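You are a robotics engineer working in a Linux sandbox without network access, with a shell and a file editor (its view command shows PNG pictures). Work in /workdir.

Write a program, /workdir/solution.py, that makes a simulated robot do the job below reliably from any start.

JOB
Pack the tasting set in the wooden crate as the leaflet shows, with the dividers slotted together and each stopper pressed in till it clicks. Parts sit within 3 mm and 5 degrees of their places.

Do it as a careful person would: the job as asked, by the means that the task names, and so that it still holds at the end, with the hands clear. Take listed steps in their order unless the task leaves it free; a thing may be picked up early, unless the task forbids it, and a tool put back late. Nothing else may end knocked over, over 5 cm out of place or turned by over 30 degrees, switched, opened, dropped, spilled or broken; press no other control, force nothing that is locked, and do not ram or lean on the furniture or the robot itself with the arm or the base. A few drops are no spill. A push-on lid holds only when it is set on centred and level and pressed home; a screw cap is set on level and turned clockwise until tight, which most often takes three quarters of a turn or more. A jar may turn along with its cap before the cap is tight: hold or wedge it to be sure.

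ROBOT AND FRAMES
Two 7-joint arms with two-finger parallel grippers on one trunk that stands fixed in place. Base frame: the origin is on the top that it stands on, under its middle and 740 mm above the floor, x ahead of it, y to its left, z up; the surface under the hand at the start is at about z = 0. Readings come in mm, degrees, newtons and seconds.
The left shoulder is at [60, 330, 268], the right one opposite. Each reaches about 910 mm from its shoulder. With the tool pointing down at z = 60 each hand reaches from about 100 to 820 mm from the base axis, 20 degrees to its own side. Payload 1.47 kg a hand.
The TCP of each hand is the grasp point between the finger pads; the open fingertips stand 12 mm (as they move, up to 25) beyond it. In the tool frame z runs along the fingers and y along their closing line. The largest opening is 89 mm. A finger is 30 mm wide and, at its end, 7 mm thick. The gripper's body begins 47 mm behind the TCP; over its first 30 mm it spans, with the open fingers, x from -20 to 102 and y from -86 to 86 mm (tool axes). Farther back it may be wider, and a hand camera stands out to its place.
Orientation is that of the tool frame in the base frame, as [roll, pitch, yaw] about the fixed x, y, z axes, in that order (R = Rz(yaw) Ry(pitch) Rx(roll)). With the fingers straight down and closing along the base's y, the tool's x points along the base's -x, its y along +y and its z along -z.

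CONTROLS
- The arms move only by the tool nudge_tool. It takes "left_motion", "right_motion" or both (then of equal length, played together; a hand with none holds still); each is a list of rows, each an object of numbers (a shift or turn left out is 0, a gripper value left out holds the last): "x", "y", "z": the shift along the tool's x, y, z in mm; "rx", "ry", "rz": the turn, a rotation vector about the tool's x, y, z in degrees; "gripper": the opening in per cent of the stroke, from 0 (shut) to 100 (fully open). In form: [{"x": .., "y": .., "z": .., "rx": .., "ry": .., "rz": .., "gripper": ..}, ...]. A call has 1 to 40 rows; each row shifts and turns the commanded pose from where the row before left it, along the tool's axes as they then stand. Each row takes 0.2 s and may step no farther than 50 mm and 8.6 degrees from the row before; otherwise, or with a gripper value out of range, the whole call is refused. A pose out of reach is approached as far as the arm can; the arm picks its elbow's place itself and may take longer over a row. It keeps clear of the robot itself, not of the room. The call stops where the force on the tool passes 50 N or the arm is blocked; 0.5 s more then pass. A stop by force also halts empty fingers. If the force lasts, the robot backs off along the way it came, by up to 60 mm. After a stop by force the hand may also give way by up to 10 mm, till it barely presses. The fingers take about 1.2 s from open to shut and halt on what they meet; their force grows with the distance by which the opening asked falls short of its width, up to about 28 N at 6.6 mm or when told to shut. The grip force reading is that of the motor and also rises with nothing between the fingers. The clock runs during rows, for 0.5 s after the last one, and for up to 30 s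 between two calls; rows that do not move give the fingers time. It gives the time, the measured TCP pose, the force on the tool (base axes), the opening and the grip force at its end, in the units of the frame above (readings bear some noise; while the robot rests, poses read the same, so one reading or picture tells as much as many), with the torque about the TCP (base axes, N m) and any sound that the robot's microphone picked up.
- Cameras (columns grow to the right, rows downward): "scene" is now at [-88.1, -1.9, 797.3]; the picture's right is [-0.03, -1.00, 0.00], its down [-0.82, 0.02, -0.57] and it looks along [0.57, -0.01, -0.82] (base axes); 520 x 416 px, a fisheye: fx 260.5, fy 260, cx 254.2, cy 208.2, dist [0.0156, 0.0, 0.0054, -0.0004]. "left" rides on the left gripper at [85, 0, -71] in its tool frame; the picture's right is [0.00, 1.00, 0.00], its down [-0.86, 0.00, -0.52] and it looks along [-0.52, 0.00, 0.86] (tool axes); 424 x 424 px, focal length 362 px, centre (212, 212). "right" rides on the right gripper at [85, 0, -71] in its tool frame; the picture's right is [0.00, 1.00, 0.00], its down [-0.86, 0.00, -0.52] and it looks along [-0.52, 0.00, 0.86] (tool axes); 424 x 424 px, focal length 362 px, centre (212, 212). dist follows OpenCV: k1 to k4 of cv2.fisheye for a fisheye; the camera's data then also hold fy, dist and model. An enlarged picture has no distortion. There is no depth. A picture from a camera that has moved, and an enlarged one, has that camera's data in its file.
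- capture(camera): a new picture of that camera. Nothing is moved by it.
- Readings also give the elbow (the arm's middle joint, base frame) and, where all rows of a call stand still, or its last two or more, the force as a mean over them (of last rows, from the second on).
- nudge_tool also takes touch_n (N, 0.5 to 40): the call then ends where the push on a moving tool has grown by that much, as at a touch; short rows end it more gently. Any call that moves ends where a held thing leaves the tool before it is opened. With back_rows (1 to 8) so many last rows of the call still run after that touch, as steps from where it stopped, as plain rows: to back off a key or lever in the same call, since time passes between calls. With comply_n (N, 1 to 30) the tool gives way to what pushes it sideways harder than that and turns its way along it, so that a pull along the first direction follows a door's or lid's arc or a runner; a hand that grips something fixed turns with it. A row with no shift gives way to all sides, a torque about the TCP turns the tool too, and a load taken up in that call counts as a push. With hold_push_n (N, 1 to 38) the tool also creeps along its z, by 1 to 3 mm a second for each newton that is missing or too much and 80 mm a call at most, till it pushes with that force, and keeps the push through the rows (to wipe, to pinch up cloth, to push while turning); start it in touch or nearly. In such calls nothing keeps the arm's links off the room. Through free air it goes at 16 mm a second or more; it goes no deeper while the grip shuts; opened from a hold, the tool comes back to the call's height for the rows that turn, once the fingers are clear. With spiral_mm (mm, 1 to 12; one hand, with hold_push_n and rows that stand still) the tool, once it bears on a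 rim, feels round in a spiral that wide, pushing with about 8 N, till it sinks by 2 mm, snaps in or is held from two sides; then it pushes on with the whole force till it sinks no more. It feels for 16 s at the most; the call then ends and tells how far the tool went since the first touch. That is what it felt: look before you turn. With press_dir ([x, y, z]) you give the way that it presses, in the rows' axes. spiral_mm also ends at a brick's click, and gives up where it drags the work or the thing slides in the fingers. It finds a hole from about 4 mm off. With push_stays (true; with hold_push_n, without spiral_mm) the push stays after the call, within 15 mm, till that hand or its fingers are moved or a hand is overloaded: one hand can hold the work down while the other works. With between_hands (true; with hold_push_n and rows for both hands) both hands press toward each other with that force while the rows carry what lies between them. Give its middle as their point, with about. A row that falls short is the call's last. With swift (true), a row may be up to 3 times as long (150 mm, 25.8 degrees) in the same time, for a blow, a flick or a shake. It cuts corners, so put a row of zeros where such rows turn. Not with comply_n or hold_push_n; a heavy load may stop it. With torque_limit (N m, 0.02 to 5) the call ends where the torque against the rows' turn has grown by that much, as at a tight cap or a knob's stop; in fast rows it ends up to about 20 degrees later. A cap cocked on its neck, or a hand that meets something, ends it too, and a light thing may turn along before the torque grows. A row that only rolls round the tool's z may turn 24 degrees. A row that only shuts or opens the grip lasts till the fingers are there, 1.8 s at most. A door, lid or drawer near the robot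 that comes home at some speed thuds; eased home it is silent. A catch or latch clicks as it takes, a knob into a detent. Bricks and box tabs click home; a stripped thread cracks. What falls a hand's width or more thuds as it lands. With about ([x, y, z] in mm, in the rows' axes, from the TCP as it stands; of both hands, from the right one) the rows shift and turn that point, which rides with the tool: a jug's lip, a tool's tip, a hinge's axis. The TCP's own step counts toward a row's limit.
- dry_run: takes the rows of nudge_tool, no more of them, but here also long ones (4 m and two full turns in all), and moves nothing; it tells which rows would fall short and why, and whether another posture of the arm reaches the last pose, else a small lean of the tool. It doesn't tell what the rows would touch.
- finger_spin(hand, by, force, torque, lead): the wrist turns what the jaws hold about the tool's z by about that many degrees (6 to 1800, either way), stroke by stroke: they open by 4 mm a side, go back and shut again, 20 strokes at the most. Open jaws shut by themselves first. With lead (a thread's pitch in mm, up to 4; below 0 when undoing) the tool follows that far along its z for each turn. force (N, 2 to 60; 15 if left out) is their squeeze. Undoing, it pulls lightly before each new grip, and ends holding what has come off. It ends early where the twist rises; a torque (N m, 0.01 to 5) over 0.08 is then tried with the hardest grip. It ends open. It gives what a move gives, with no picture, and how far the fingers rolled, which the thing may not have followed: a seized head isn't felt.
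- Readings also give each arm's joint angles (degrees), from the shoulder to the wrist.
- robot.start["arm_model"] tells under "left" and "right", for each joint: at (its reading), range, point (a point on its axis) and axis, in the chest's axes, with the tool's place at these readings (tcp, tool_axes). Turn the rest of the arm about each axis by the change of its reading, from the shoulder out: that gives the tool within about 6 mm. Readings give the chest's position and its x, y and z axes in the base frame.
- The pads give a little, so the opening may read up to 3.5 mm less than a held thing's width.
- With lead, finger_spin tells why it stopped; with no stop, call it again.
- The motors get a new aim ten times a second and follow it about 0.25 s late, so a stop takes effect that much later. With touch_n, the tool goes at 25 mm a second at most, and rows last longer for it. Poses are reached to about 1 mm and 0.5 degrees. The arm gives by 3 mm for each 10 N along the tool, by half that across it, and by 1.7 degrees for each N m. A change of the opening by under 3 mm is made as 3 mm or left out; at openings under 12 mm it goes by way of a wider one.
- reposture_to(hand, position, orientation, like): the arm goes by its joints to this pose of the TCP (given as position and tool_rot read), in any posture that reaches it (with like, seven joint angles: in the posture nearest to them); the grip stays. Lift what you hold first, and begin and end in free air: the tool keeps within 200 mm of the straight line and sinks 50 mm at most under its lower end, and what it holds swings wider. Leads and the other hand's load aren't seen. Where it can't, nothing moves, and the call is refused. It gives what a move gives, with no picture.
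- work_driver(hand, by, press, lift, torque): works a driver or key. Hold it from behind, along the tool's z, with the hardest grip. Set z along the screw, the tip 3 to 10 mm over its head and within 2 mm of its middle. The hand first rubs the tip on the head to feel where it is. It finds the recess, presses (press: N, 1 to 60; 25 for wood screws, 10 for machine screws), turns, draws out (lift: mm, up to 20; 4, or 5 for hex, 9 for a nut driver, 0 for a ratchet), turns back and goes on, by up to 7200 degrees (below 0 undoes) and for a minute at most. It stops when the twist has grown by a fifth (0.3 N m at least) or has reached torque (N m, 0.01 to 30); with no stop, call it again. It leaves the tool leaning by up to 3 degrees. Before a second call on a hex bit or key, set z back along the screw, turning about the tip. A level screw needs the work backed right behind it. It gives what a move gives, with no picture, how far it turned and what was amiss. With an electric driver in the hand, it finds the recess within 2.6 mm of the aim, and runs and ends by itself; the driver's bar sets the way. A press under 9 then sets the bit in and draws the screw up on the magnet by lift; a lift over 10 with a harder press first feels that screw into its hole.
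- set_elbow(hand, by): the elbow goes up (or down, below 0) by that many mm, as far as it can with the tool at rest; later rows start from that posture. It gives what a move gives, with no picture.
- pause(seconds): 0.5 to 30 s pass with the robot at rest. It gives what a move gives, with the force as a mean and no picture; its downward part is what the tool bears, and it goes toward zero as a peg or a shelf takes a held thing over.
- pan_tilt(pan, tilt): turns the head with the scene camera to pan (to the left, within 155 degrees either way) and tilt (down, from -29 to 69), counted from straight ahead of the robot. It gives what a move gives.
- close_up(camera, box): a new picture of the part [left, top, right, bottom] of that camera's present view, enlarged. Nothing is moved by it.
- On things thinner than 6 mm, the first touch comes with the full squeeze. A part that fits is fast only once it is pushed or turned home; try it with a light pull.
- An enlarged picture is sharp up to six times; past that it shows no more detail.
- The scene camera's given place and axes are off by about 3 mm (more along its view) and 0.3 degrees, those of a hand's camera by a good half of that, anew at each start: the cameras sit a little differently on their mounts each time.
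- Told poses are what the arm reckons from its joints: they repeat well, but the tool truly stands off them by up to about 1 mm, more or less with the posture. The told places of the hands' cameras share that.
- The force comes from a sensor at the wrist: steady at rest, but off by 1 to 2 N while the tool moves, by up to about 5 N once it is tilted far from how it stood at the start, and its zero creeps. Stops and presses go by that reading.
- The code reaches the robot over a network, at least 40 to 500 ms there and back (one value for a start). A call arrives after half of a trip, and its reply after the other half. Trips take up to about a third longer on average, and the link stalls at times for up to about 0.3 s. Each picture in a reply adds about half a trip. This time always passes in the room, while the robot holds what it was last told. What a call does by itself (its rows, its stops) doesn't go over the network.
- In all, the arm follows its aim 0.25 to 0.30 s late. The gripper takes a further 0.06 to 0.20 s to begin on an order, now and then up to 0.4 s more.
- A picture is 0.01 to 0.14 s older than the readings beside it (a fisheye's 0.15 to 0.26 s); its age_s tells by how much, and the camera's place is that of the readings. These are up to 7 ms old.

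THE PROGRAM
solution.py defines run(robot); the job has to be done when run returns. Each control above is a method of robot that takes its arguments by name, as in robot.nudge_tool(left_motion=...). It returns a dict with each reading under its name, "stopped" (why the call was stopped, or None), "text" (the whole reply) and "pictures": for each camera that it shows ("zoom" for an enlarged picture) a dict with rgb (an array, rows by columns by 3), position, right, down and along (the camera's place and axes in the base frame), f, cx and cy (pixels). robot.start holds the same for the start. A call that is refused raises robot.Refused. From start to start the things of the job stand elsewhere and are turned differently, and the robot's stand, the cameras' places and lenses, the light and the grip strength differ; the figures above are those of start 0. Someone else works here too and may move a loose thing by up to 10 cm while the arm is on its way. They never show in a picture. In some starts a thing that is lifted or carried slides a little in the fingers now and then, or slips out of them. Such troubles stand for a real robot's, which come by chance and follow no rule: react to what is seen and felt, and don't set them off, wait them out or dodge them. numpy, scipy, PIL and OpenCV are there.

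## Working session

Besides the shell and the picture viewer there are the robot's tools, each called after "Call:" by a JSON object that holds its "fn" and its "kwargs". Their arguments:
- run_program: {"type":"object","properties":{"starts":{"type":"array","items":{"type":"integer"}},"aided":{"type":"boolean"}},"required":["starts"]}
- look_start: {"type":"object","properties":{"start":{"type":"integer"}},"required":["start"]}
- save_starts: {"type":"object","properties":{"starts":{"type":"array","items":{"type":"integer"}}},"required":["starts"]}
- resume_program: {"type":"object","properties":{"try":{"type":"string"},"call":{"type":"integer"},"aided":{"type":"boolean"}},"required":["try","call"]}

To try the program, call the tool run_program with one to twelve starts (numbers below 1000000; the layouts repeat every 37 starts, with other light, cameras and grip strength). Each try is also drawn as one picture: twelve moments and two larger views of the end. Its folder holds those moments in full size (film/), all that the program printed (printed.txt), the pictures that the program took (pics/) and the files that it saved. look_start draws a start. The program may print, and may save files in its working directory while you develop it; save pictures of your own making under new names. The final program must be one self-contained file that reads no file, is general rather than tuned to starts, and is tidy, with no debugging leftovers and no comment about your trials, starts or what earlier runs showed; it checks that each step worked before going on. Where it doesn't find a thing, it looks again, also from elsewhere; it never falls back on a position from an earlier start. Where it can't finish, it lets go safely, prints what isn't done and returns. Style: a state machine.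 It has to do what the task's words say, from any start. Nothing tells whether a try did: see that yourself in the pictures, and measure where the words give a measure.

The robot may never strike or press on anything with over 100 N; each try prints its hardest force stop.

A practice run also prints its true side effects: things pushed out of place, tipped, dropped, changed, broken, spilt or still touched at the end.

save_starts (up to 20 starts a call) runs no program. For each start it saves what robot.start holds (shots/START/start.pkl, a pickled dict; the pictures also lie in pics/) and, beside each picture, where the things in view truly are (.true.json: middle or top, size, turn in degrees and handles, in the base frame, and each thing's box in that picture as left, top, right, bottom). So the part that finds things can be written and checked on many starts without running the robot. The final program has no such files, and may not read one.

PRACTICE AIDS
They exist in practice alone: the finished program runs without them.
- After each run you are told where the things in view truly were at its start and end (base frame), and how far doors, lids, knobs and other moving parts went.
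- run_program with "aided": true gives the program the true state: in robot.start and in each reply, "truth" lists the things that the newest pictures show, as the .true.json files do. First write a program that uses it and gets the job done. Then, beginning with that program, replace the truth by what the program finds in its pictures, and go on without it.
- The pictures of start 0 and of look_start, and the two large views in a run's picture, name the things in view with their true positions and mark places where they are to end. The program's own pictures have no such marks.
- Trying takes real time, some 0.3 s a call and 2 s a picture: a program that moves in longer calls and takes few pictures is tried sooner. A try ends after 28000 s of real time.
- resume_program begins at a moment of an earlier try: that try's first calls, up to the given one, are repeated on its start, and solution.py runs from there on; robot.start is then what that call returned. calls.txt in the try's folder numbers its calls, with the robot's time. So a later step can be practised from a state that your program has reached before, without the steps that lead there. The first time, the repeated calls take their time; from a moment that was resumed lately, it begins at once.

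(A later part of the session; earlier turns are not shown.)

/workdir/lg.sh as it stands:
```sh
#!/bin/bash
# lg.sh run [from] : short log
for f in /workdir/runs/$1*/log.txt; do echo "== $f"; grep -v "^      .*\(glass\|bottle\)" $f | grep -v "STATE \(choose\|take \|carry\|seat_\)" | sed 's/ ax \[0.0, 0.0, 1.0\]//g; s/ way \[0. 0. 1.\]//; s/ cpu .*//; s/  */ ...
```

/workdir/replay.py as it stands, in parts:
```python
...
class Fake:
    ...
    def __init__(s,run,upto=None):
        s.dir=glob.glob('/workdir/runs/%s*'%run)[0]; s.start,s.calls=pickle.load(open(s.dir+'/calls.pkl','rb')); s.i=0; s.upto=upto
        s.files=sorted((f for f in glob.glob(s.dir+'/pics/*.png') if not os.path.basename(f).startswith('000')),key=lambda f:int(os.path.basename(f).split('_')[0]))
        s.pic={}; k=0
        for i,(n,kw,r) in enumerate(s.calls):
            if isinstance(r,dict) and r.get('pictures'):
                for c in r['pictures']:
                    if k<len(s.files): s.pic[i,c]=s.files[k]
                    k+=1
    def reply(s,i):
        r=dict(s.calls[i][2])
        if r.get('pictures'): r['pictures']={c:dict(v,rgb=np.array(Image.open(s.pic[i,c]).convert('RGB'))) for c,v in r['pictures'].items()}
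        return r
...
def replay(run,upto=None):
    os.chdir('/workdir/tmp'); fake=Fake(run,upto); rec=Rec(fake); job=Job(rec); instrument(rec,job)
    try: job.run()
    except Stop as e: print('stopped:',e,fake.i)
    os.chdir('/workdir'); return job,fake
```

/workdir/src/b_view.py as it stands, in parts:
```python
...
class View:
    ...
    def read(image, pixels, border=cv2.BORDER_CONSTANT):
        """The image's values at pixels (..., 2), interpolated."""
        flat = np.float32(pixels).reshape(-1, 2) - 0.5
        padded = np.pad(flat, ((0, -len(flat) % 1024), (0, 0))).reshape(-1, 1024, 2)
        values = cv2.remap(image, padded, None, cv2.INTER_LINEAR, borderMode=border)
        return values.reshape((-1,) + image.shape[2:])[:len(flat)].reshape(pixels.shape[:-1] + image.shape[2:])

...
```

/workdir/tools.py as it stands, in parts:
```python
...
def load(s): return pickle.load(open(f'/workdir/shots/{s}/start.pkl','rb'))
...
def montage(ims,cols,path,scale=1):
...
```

```bash
cd /workdir; ./lg.sh 020 30 15; cat > cl.py <<'E'
import pickle,glob,sys,numpy as np
first,calls=pickle.load(open(glob.glob('/workdir/runs/%s*'%sys.argv[1])[0]+'/calls.pkl','rb'))
for i in range(int(sys.argv[2]),int(sys.argv[3])):
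    n,k,r=calls[i]
    if isinstance(r,str): print(i,n,'REFUSED',r); continue
    h='left' if 'left_motion' in k else 'right' if 'right_motion' in k else k.get('hand',globals().get('h','right'))
    if n in('nudge_tool','pause','set_elbow'): print(i,n[:5],len(k.get(h+'_motion',[])),k.get('touch_n',''),r[h+'_position'],r[h+'_tool_rot'],'F',r[h+'_wrist_force'],'T',r[h+'_wrist_torque'],r[h+'_finger_gap'],(r['stopped'] or '')[:70],[l for l in r['text'].split('\n') if 'heard' in l] or '')
    else: print(i,n,k.get('camera',''))
E
cat > pic.py <<'E'
"pic.py run scale cols calls...  -> tmp/m.png"
import sys; sys.path.insert(0,'/workdir')
exec(open('/workdir/replay.py').read())
f=Fake(sys.argv[1]); ims=[]
for a in sys.argv[4:]:
    for i in (range(*map(int,a.split('-'))) if '-' in a else [int(a)]):
        r=f.calls[i][2]
        if isinstance(r,dict) and r.get('pictures'):
            for p in f.reply(i)['pictures'].values(): ims.append(cv2.putText(p['rgb'].copy(),str(i),(5,18),0,.6,(255,0,0),2))
montage(ims,int(sys.argv[3]),'/workdir/tmp/m.png',float(sys.argv[2]))
E
python3 cl.py 020 291 313; python3 pic.py 020 1 4 289-291 306-308 323-325 264-270
```

```text
== /workdir/runs/020_start0/log.txt
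187/295 STATE tamp_divider
188/297 gap 0.0
198/310 lower -0.3 xy [ 1.1 -0.6] F [-0.5, 0.1, 1.4]
203/316 plan long divider [394.4 397.4 9. ] yaw -90.1 left b0 w3 c0/7/1 lean 0/0 to long divider [286.1 130.3 43. ] yaw -90.1
212/323 div long divider [394.6 397.4 9. ] yaw -89.9 q0.39 err [-0.4 -0.6 -0.5] tilt 0
217/332 gap 2.7
233/348 crate sight_crate [314.6 129.9] -90.1 q0.63 [array([315., 130.])]
233/348 crate sight_crate [314.3 131.8] -90.3 q0.53 [array([315., 130.])]
243/364 lower 0.5 xy [0.7 0.3] F [-0.5, -0.1, 2.2]
249/372 STATE tamp_divider
250/373 gap 0.0
256/382 lower 0.1 xy [ 0.9 -0.1] F [-0.3, -0.2, 1.4]
260/387 plan short divider [314.4 388.5 9. ] yaw -89.9 left b0 w3 c0/12/4 lean 0/0 to short divider [314.5 130.4 43. ] yaw -0.1
269/395 div short divider [314.6 388.8 9. ] yaw -90.0 q0.46 err [-0.4 -1.2 -0.5] tilt 0
277/406 gap 2.7
291 nudge 2  [314.5, 129.7, 161.3] [-180.0, -0.1, -0.1] F [-0.3, -0.3, 0.6] T [0.04, -0.02, -0.02] 2.7  
292 nudge 2  [315.5, 130.6, 161.4] [-180.0, -0.1, 0.0] F [-0.5, 0.0, 0.8] T [0.01, -0.06, 0.0] 2.7  
293 nudge 2  [315.4, 129.5, 160.9] [-180.0, 0.4, -0.5] F [-0.4, -0.1, 0.5] T [0.03, -0.05, -0.01] 2.7  
294 nudge 8 8.0 [314.5, 130.3, 103.6] [-179.9, 0.1, 0.0] F [-0.3, -0.3, 0.9] T [0.04, -0.04, 0.0] 2.7 stopped in row 7 (left hand): the force on the tool changed by as much 
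295 pause 0  [314.8, 130.3, 104.0] [-179.9, 0.0, 0.0] F [-0.4, -0.4, 0.9] T [0.06, -0.04, 0.0] 2.7  
296 nudge 2  [314.8, 130.3, 104.0] [-179.9, 0.0, 0.0] F [-0.3, -0.3, 0.6] T [0.04, -0.03, -0.01] 2.7  
297 nudge 5  [315.3, 130.8, 161.2] [-180.0, 0.0, 0.0] F [-0.3, -0.3, 0.5] T [0.04, -0.03, -0.01] 2.7  
298 nudge 2  [315.3, 129.6, 161.0] [-179.9, 0.0, -0.1] F [-0.3, -0.2, 0.5] T [0.03, -0.04, -0.01] 2.7  
299 nudge 2  [315.3, 129.7, 161.1] [-179.9, 0.0, 0.0] F [-0.2, -0.2, 0.7] T [0.04, -0.01, -0.01] 2.7  
300 pause 0  [315.3, 129.7, 161.1] [-179.9, 0.0, 0.0] F [-0.3, -0.2, 0.7] T [0.04, -0.04, 0.0] 2.7  
301 dry_run 
302 nudge 5  [314.4, 130.5, 161.6] [-179.9, 0.0, 0.0] F [-0.3, 0.1, 0.3] T [-0.03, -0.03, 0.0] 2.7  
303 nudge 2  [315.5, 130.2, 161.2] [-179.9, 0.0, 0.0] F [-0.5, -0.1, 0.2] T [0.01, -0.04, -0.01] 2.7  
304 pause 0  [315.4, 130.2, 161.2] [-179.9, 0.0, 0.0] F [-0.4, -0.2, 0.2] T [0.03, -0.04, 0.0] 2.7  
305 dry_run 
306 capture left
307 close_up scene
308 nudge 8 8.0 [314.1, 129.7, 102.3] [179.7, -0.2, 0.1] F [-0.4, 0.1, 0.2] T [-0.01, -0.04, -0.01] 2.7 stopped in row 8 (left hand): the force on the tool changed by as much 
309 pause 0  [314.6, 129.3, 102.8] [179.7, -0.3, 0.1] F [-0.5, -0.3, 0.5] T [0.05, -0.06, -0.02] 2.7  
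310 nudge 2  [314.6, 129.3, 102.8] [179.7, -0.3, 0.1] F [-0.5, -0.2, 0.5] T [0.03, -0.05, -0.02] 2.7  
311 nudge 5  [314.8, 130.5, 161.0] [-179.9, 0.0, -0.4] F [-0.2, -0.2, 0.5] T [0.03, -0.01, 0.0] 2.7  
312 nudge 2  [314.9, 129.6, 160.9] [179.6, 0.1, 0.1] F [-0.3, -0.3, 0.3] T [0.04, -0.04, 0.0] 2.7  
```

View /workdir/tmp/m.png

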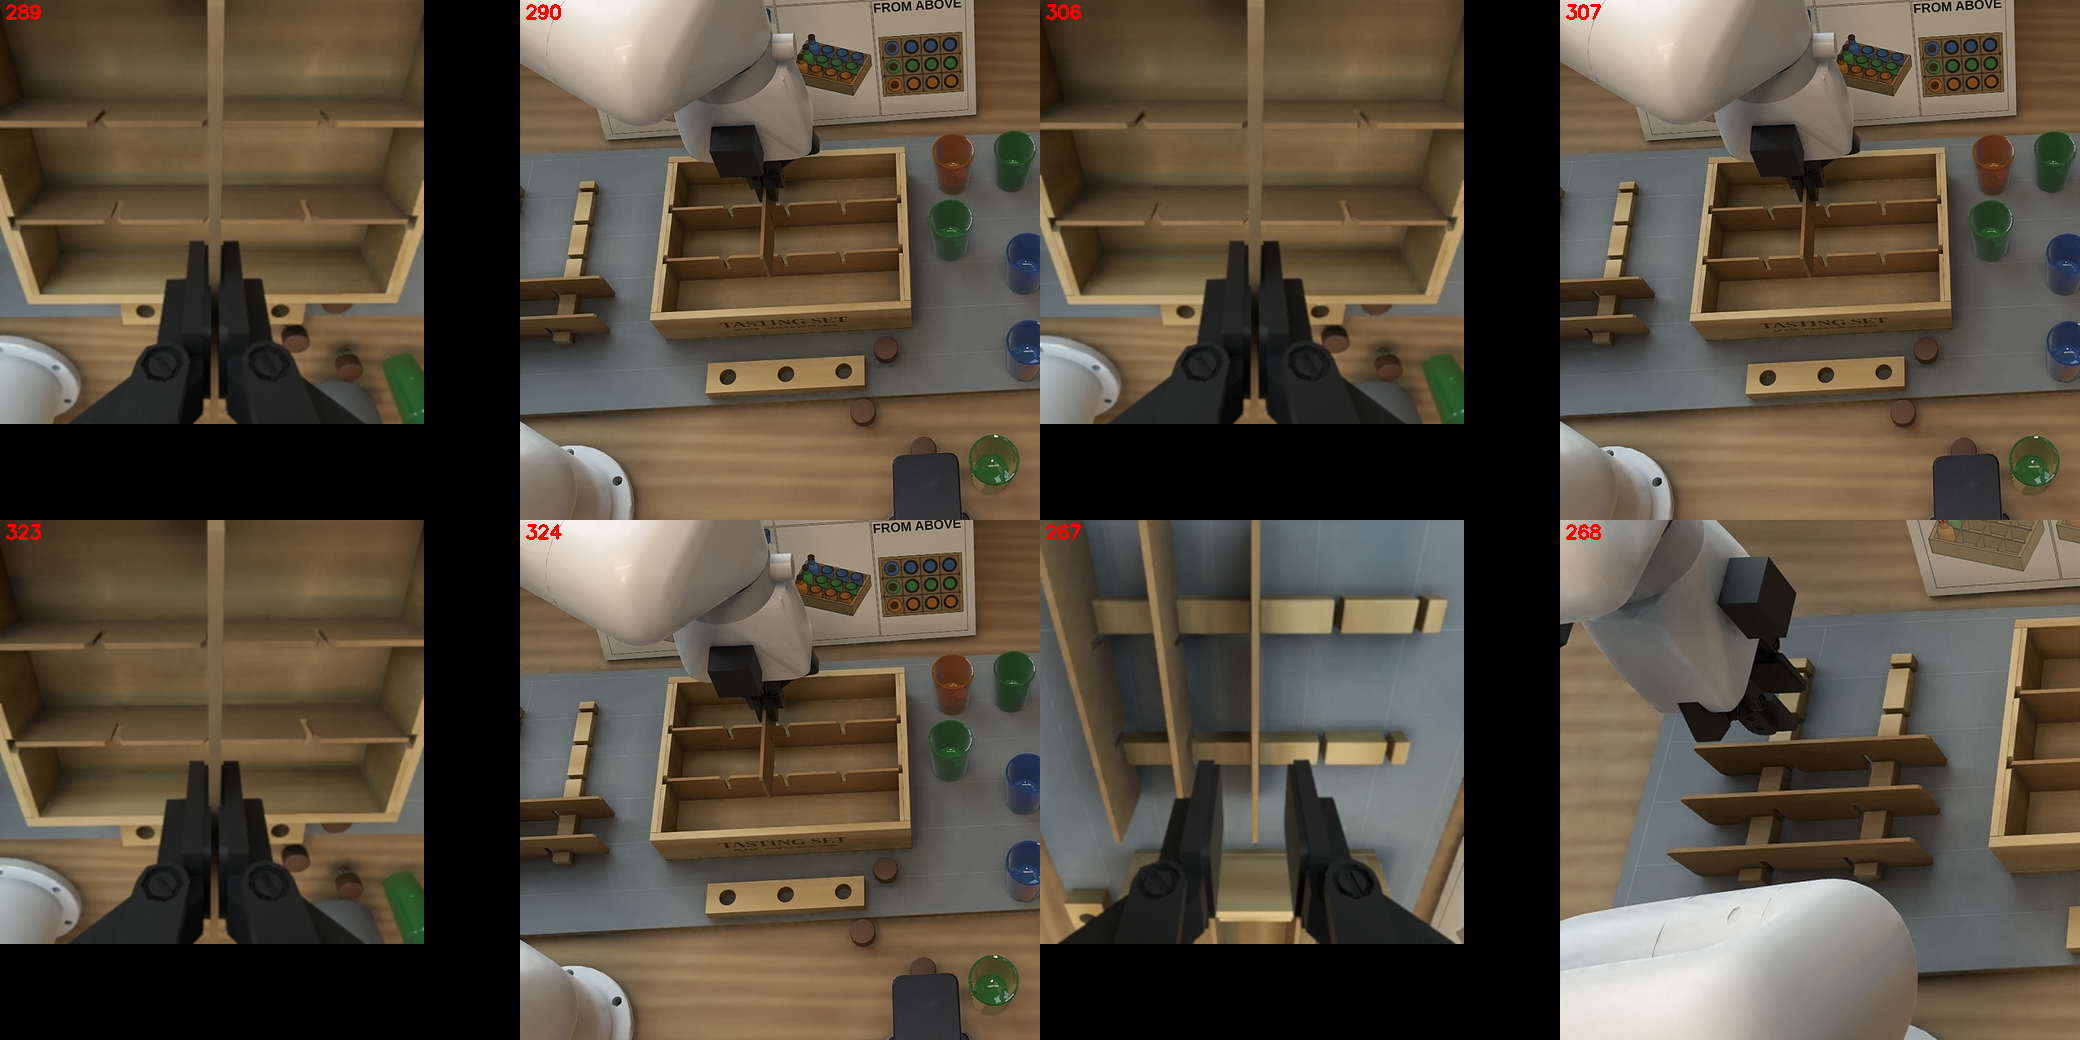

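```bash
cd /workdir && wc -l src/* && cat build.py ed.py lg.sh cl.py pic.py
```

```text
   127 src/a_geometry.py
   151 src/b_view.py
   164 src/c_robot.py
   138 src/d_fixtures.py
   301 src/e_solids.py
    81 src/f_dividers.py
   139 src/g_world.py
   249 src/h_plan.py
   171 src/i_arm.py
   605 src/j_job.py
  2126 total
"build.py [final] [KEY=VALUE ...]"
import sys,glob
s=''.join(open(f).read().rstrip('\n')+'\n' for f in sorted(glob.glob('/workdir/src/*.py')))
import re
s=re.sub(r'\n+(# -{60,})',r'\n\n\n\1',s)
if 'final' not in sys.argv:
    s+='\n\nOPT=dict(%s)\n'%','.join(a for a in sys.argv[1:] if '=' in a)+open('/workdir/devtail.py').read()
open('/workdir/solution.py','w').write(s); compile(s,'solution.py','exec'); print(len(s.splitlines()),'lines')
def sub(path,*pairs):
    path='/workdir/src/'+[f for f in __import__('os').listdir('/workdir/src') if f.startswith(path)][0] if '/' not in path and '.' not in path else path
    s=open(path).read()
    for a,b in zip(pairs[::2],pairs[1::2]):
        assert s.count(a)==1,(s.count(a),a)
        s=s.replace(a,b)
    open(path,'w').write(s)
#!/bin/bash
# lg.sh run [from] : short log
for f in /workdir/runs/$1*/log.txt; do echo "== $f"; grep -v "^      .*\(glass\|bottle\)" $f | grep -v "STATE \(choose\|take \|carry\|seat_\)" | sed 's/ ax \[0.0, 0.0, 1.0\]//g; s/ way \[0. 0. 1.\]//; s/ cpu .*//; s/  */ /g' | cut -c1-${W:-190} | tail -n +${2:-1} | head -${3:-400}; done
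import pickle,glob,sys,numpy as np
first,calls=pickle.load(open(glob.glob('/workdir/runs/%s*'%sys.argv[1])[0]+'/calls.pkl','rb'))
for i in range(int(sys.argv[2]),int(sys.argv[3])):
    n,k,r=calls[i]
    if isinstance(r,str): print(i,n,'REFUSED',r); continue
    h='left' if 'left_motion' in k else 'right' if 'right_motion' in k else k.get('hand',globals().get('h','right'))
    if n in('nudge_tool','pause','set_elbow'): print(i,n[:5],len(k.get(h+'_motion',[])),k.get('touch_n',''),r[h+'_position'],r[h+'_tool_rot'],'F',r[h+'_wrist_force'],'T',r[h+'_wrist_torque'],r[h+'_finger_gap'],(r['stopped'] or '')[:70],[l for l in r['text'].split('\n') if 'heard' in l] or '')
    else: print(i,n,k.get('camera',''))
"pic.py run scale cols calls...  -> tmp/m.png"
import sys; sys.path.insert(0,'/workdir')
exec(open('/workdir/replay.py').read())
f=Fake(sys.argv[1]); ims=[]
for a in sys.argv[4:]:
    for i in (range(*map(int,a.split('-'))) if '-' in a else [int(a)]):
        r=f.calls[i][2]
        if isinstance(r,dict) and r.get('pictures'):
            for p in f.reply(i)['pictures'].values(): ims.append(cv2.putText(p['rgb'].copy(),str(i),(5,18),0,.6,(255,0,0),2))
montage(ims,int(sys.argv[3]),'/workdir/tmp/m.png',float(sys.argv[2]))
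```

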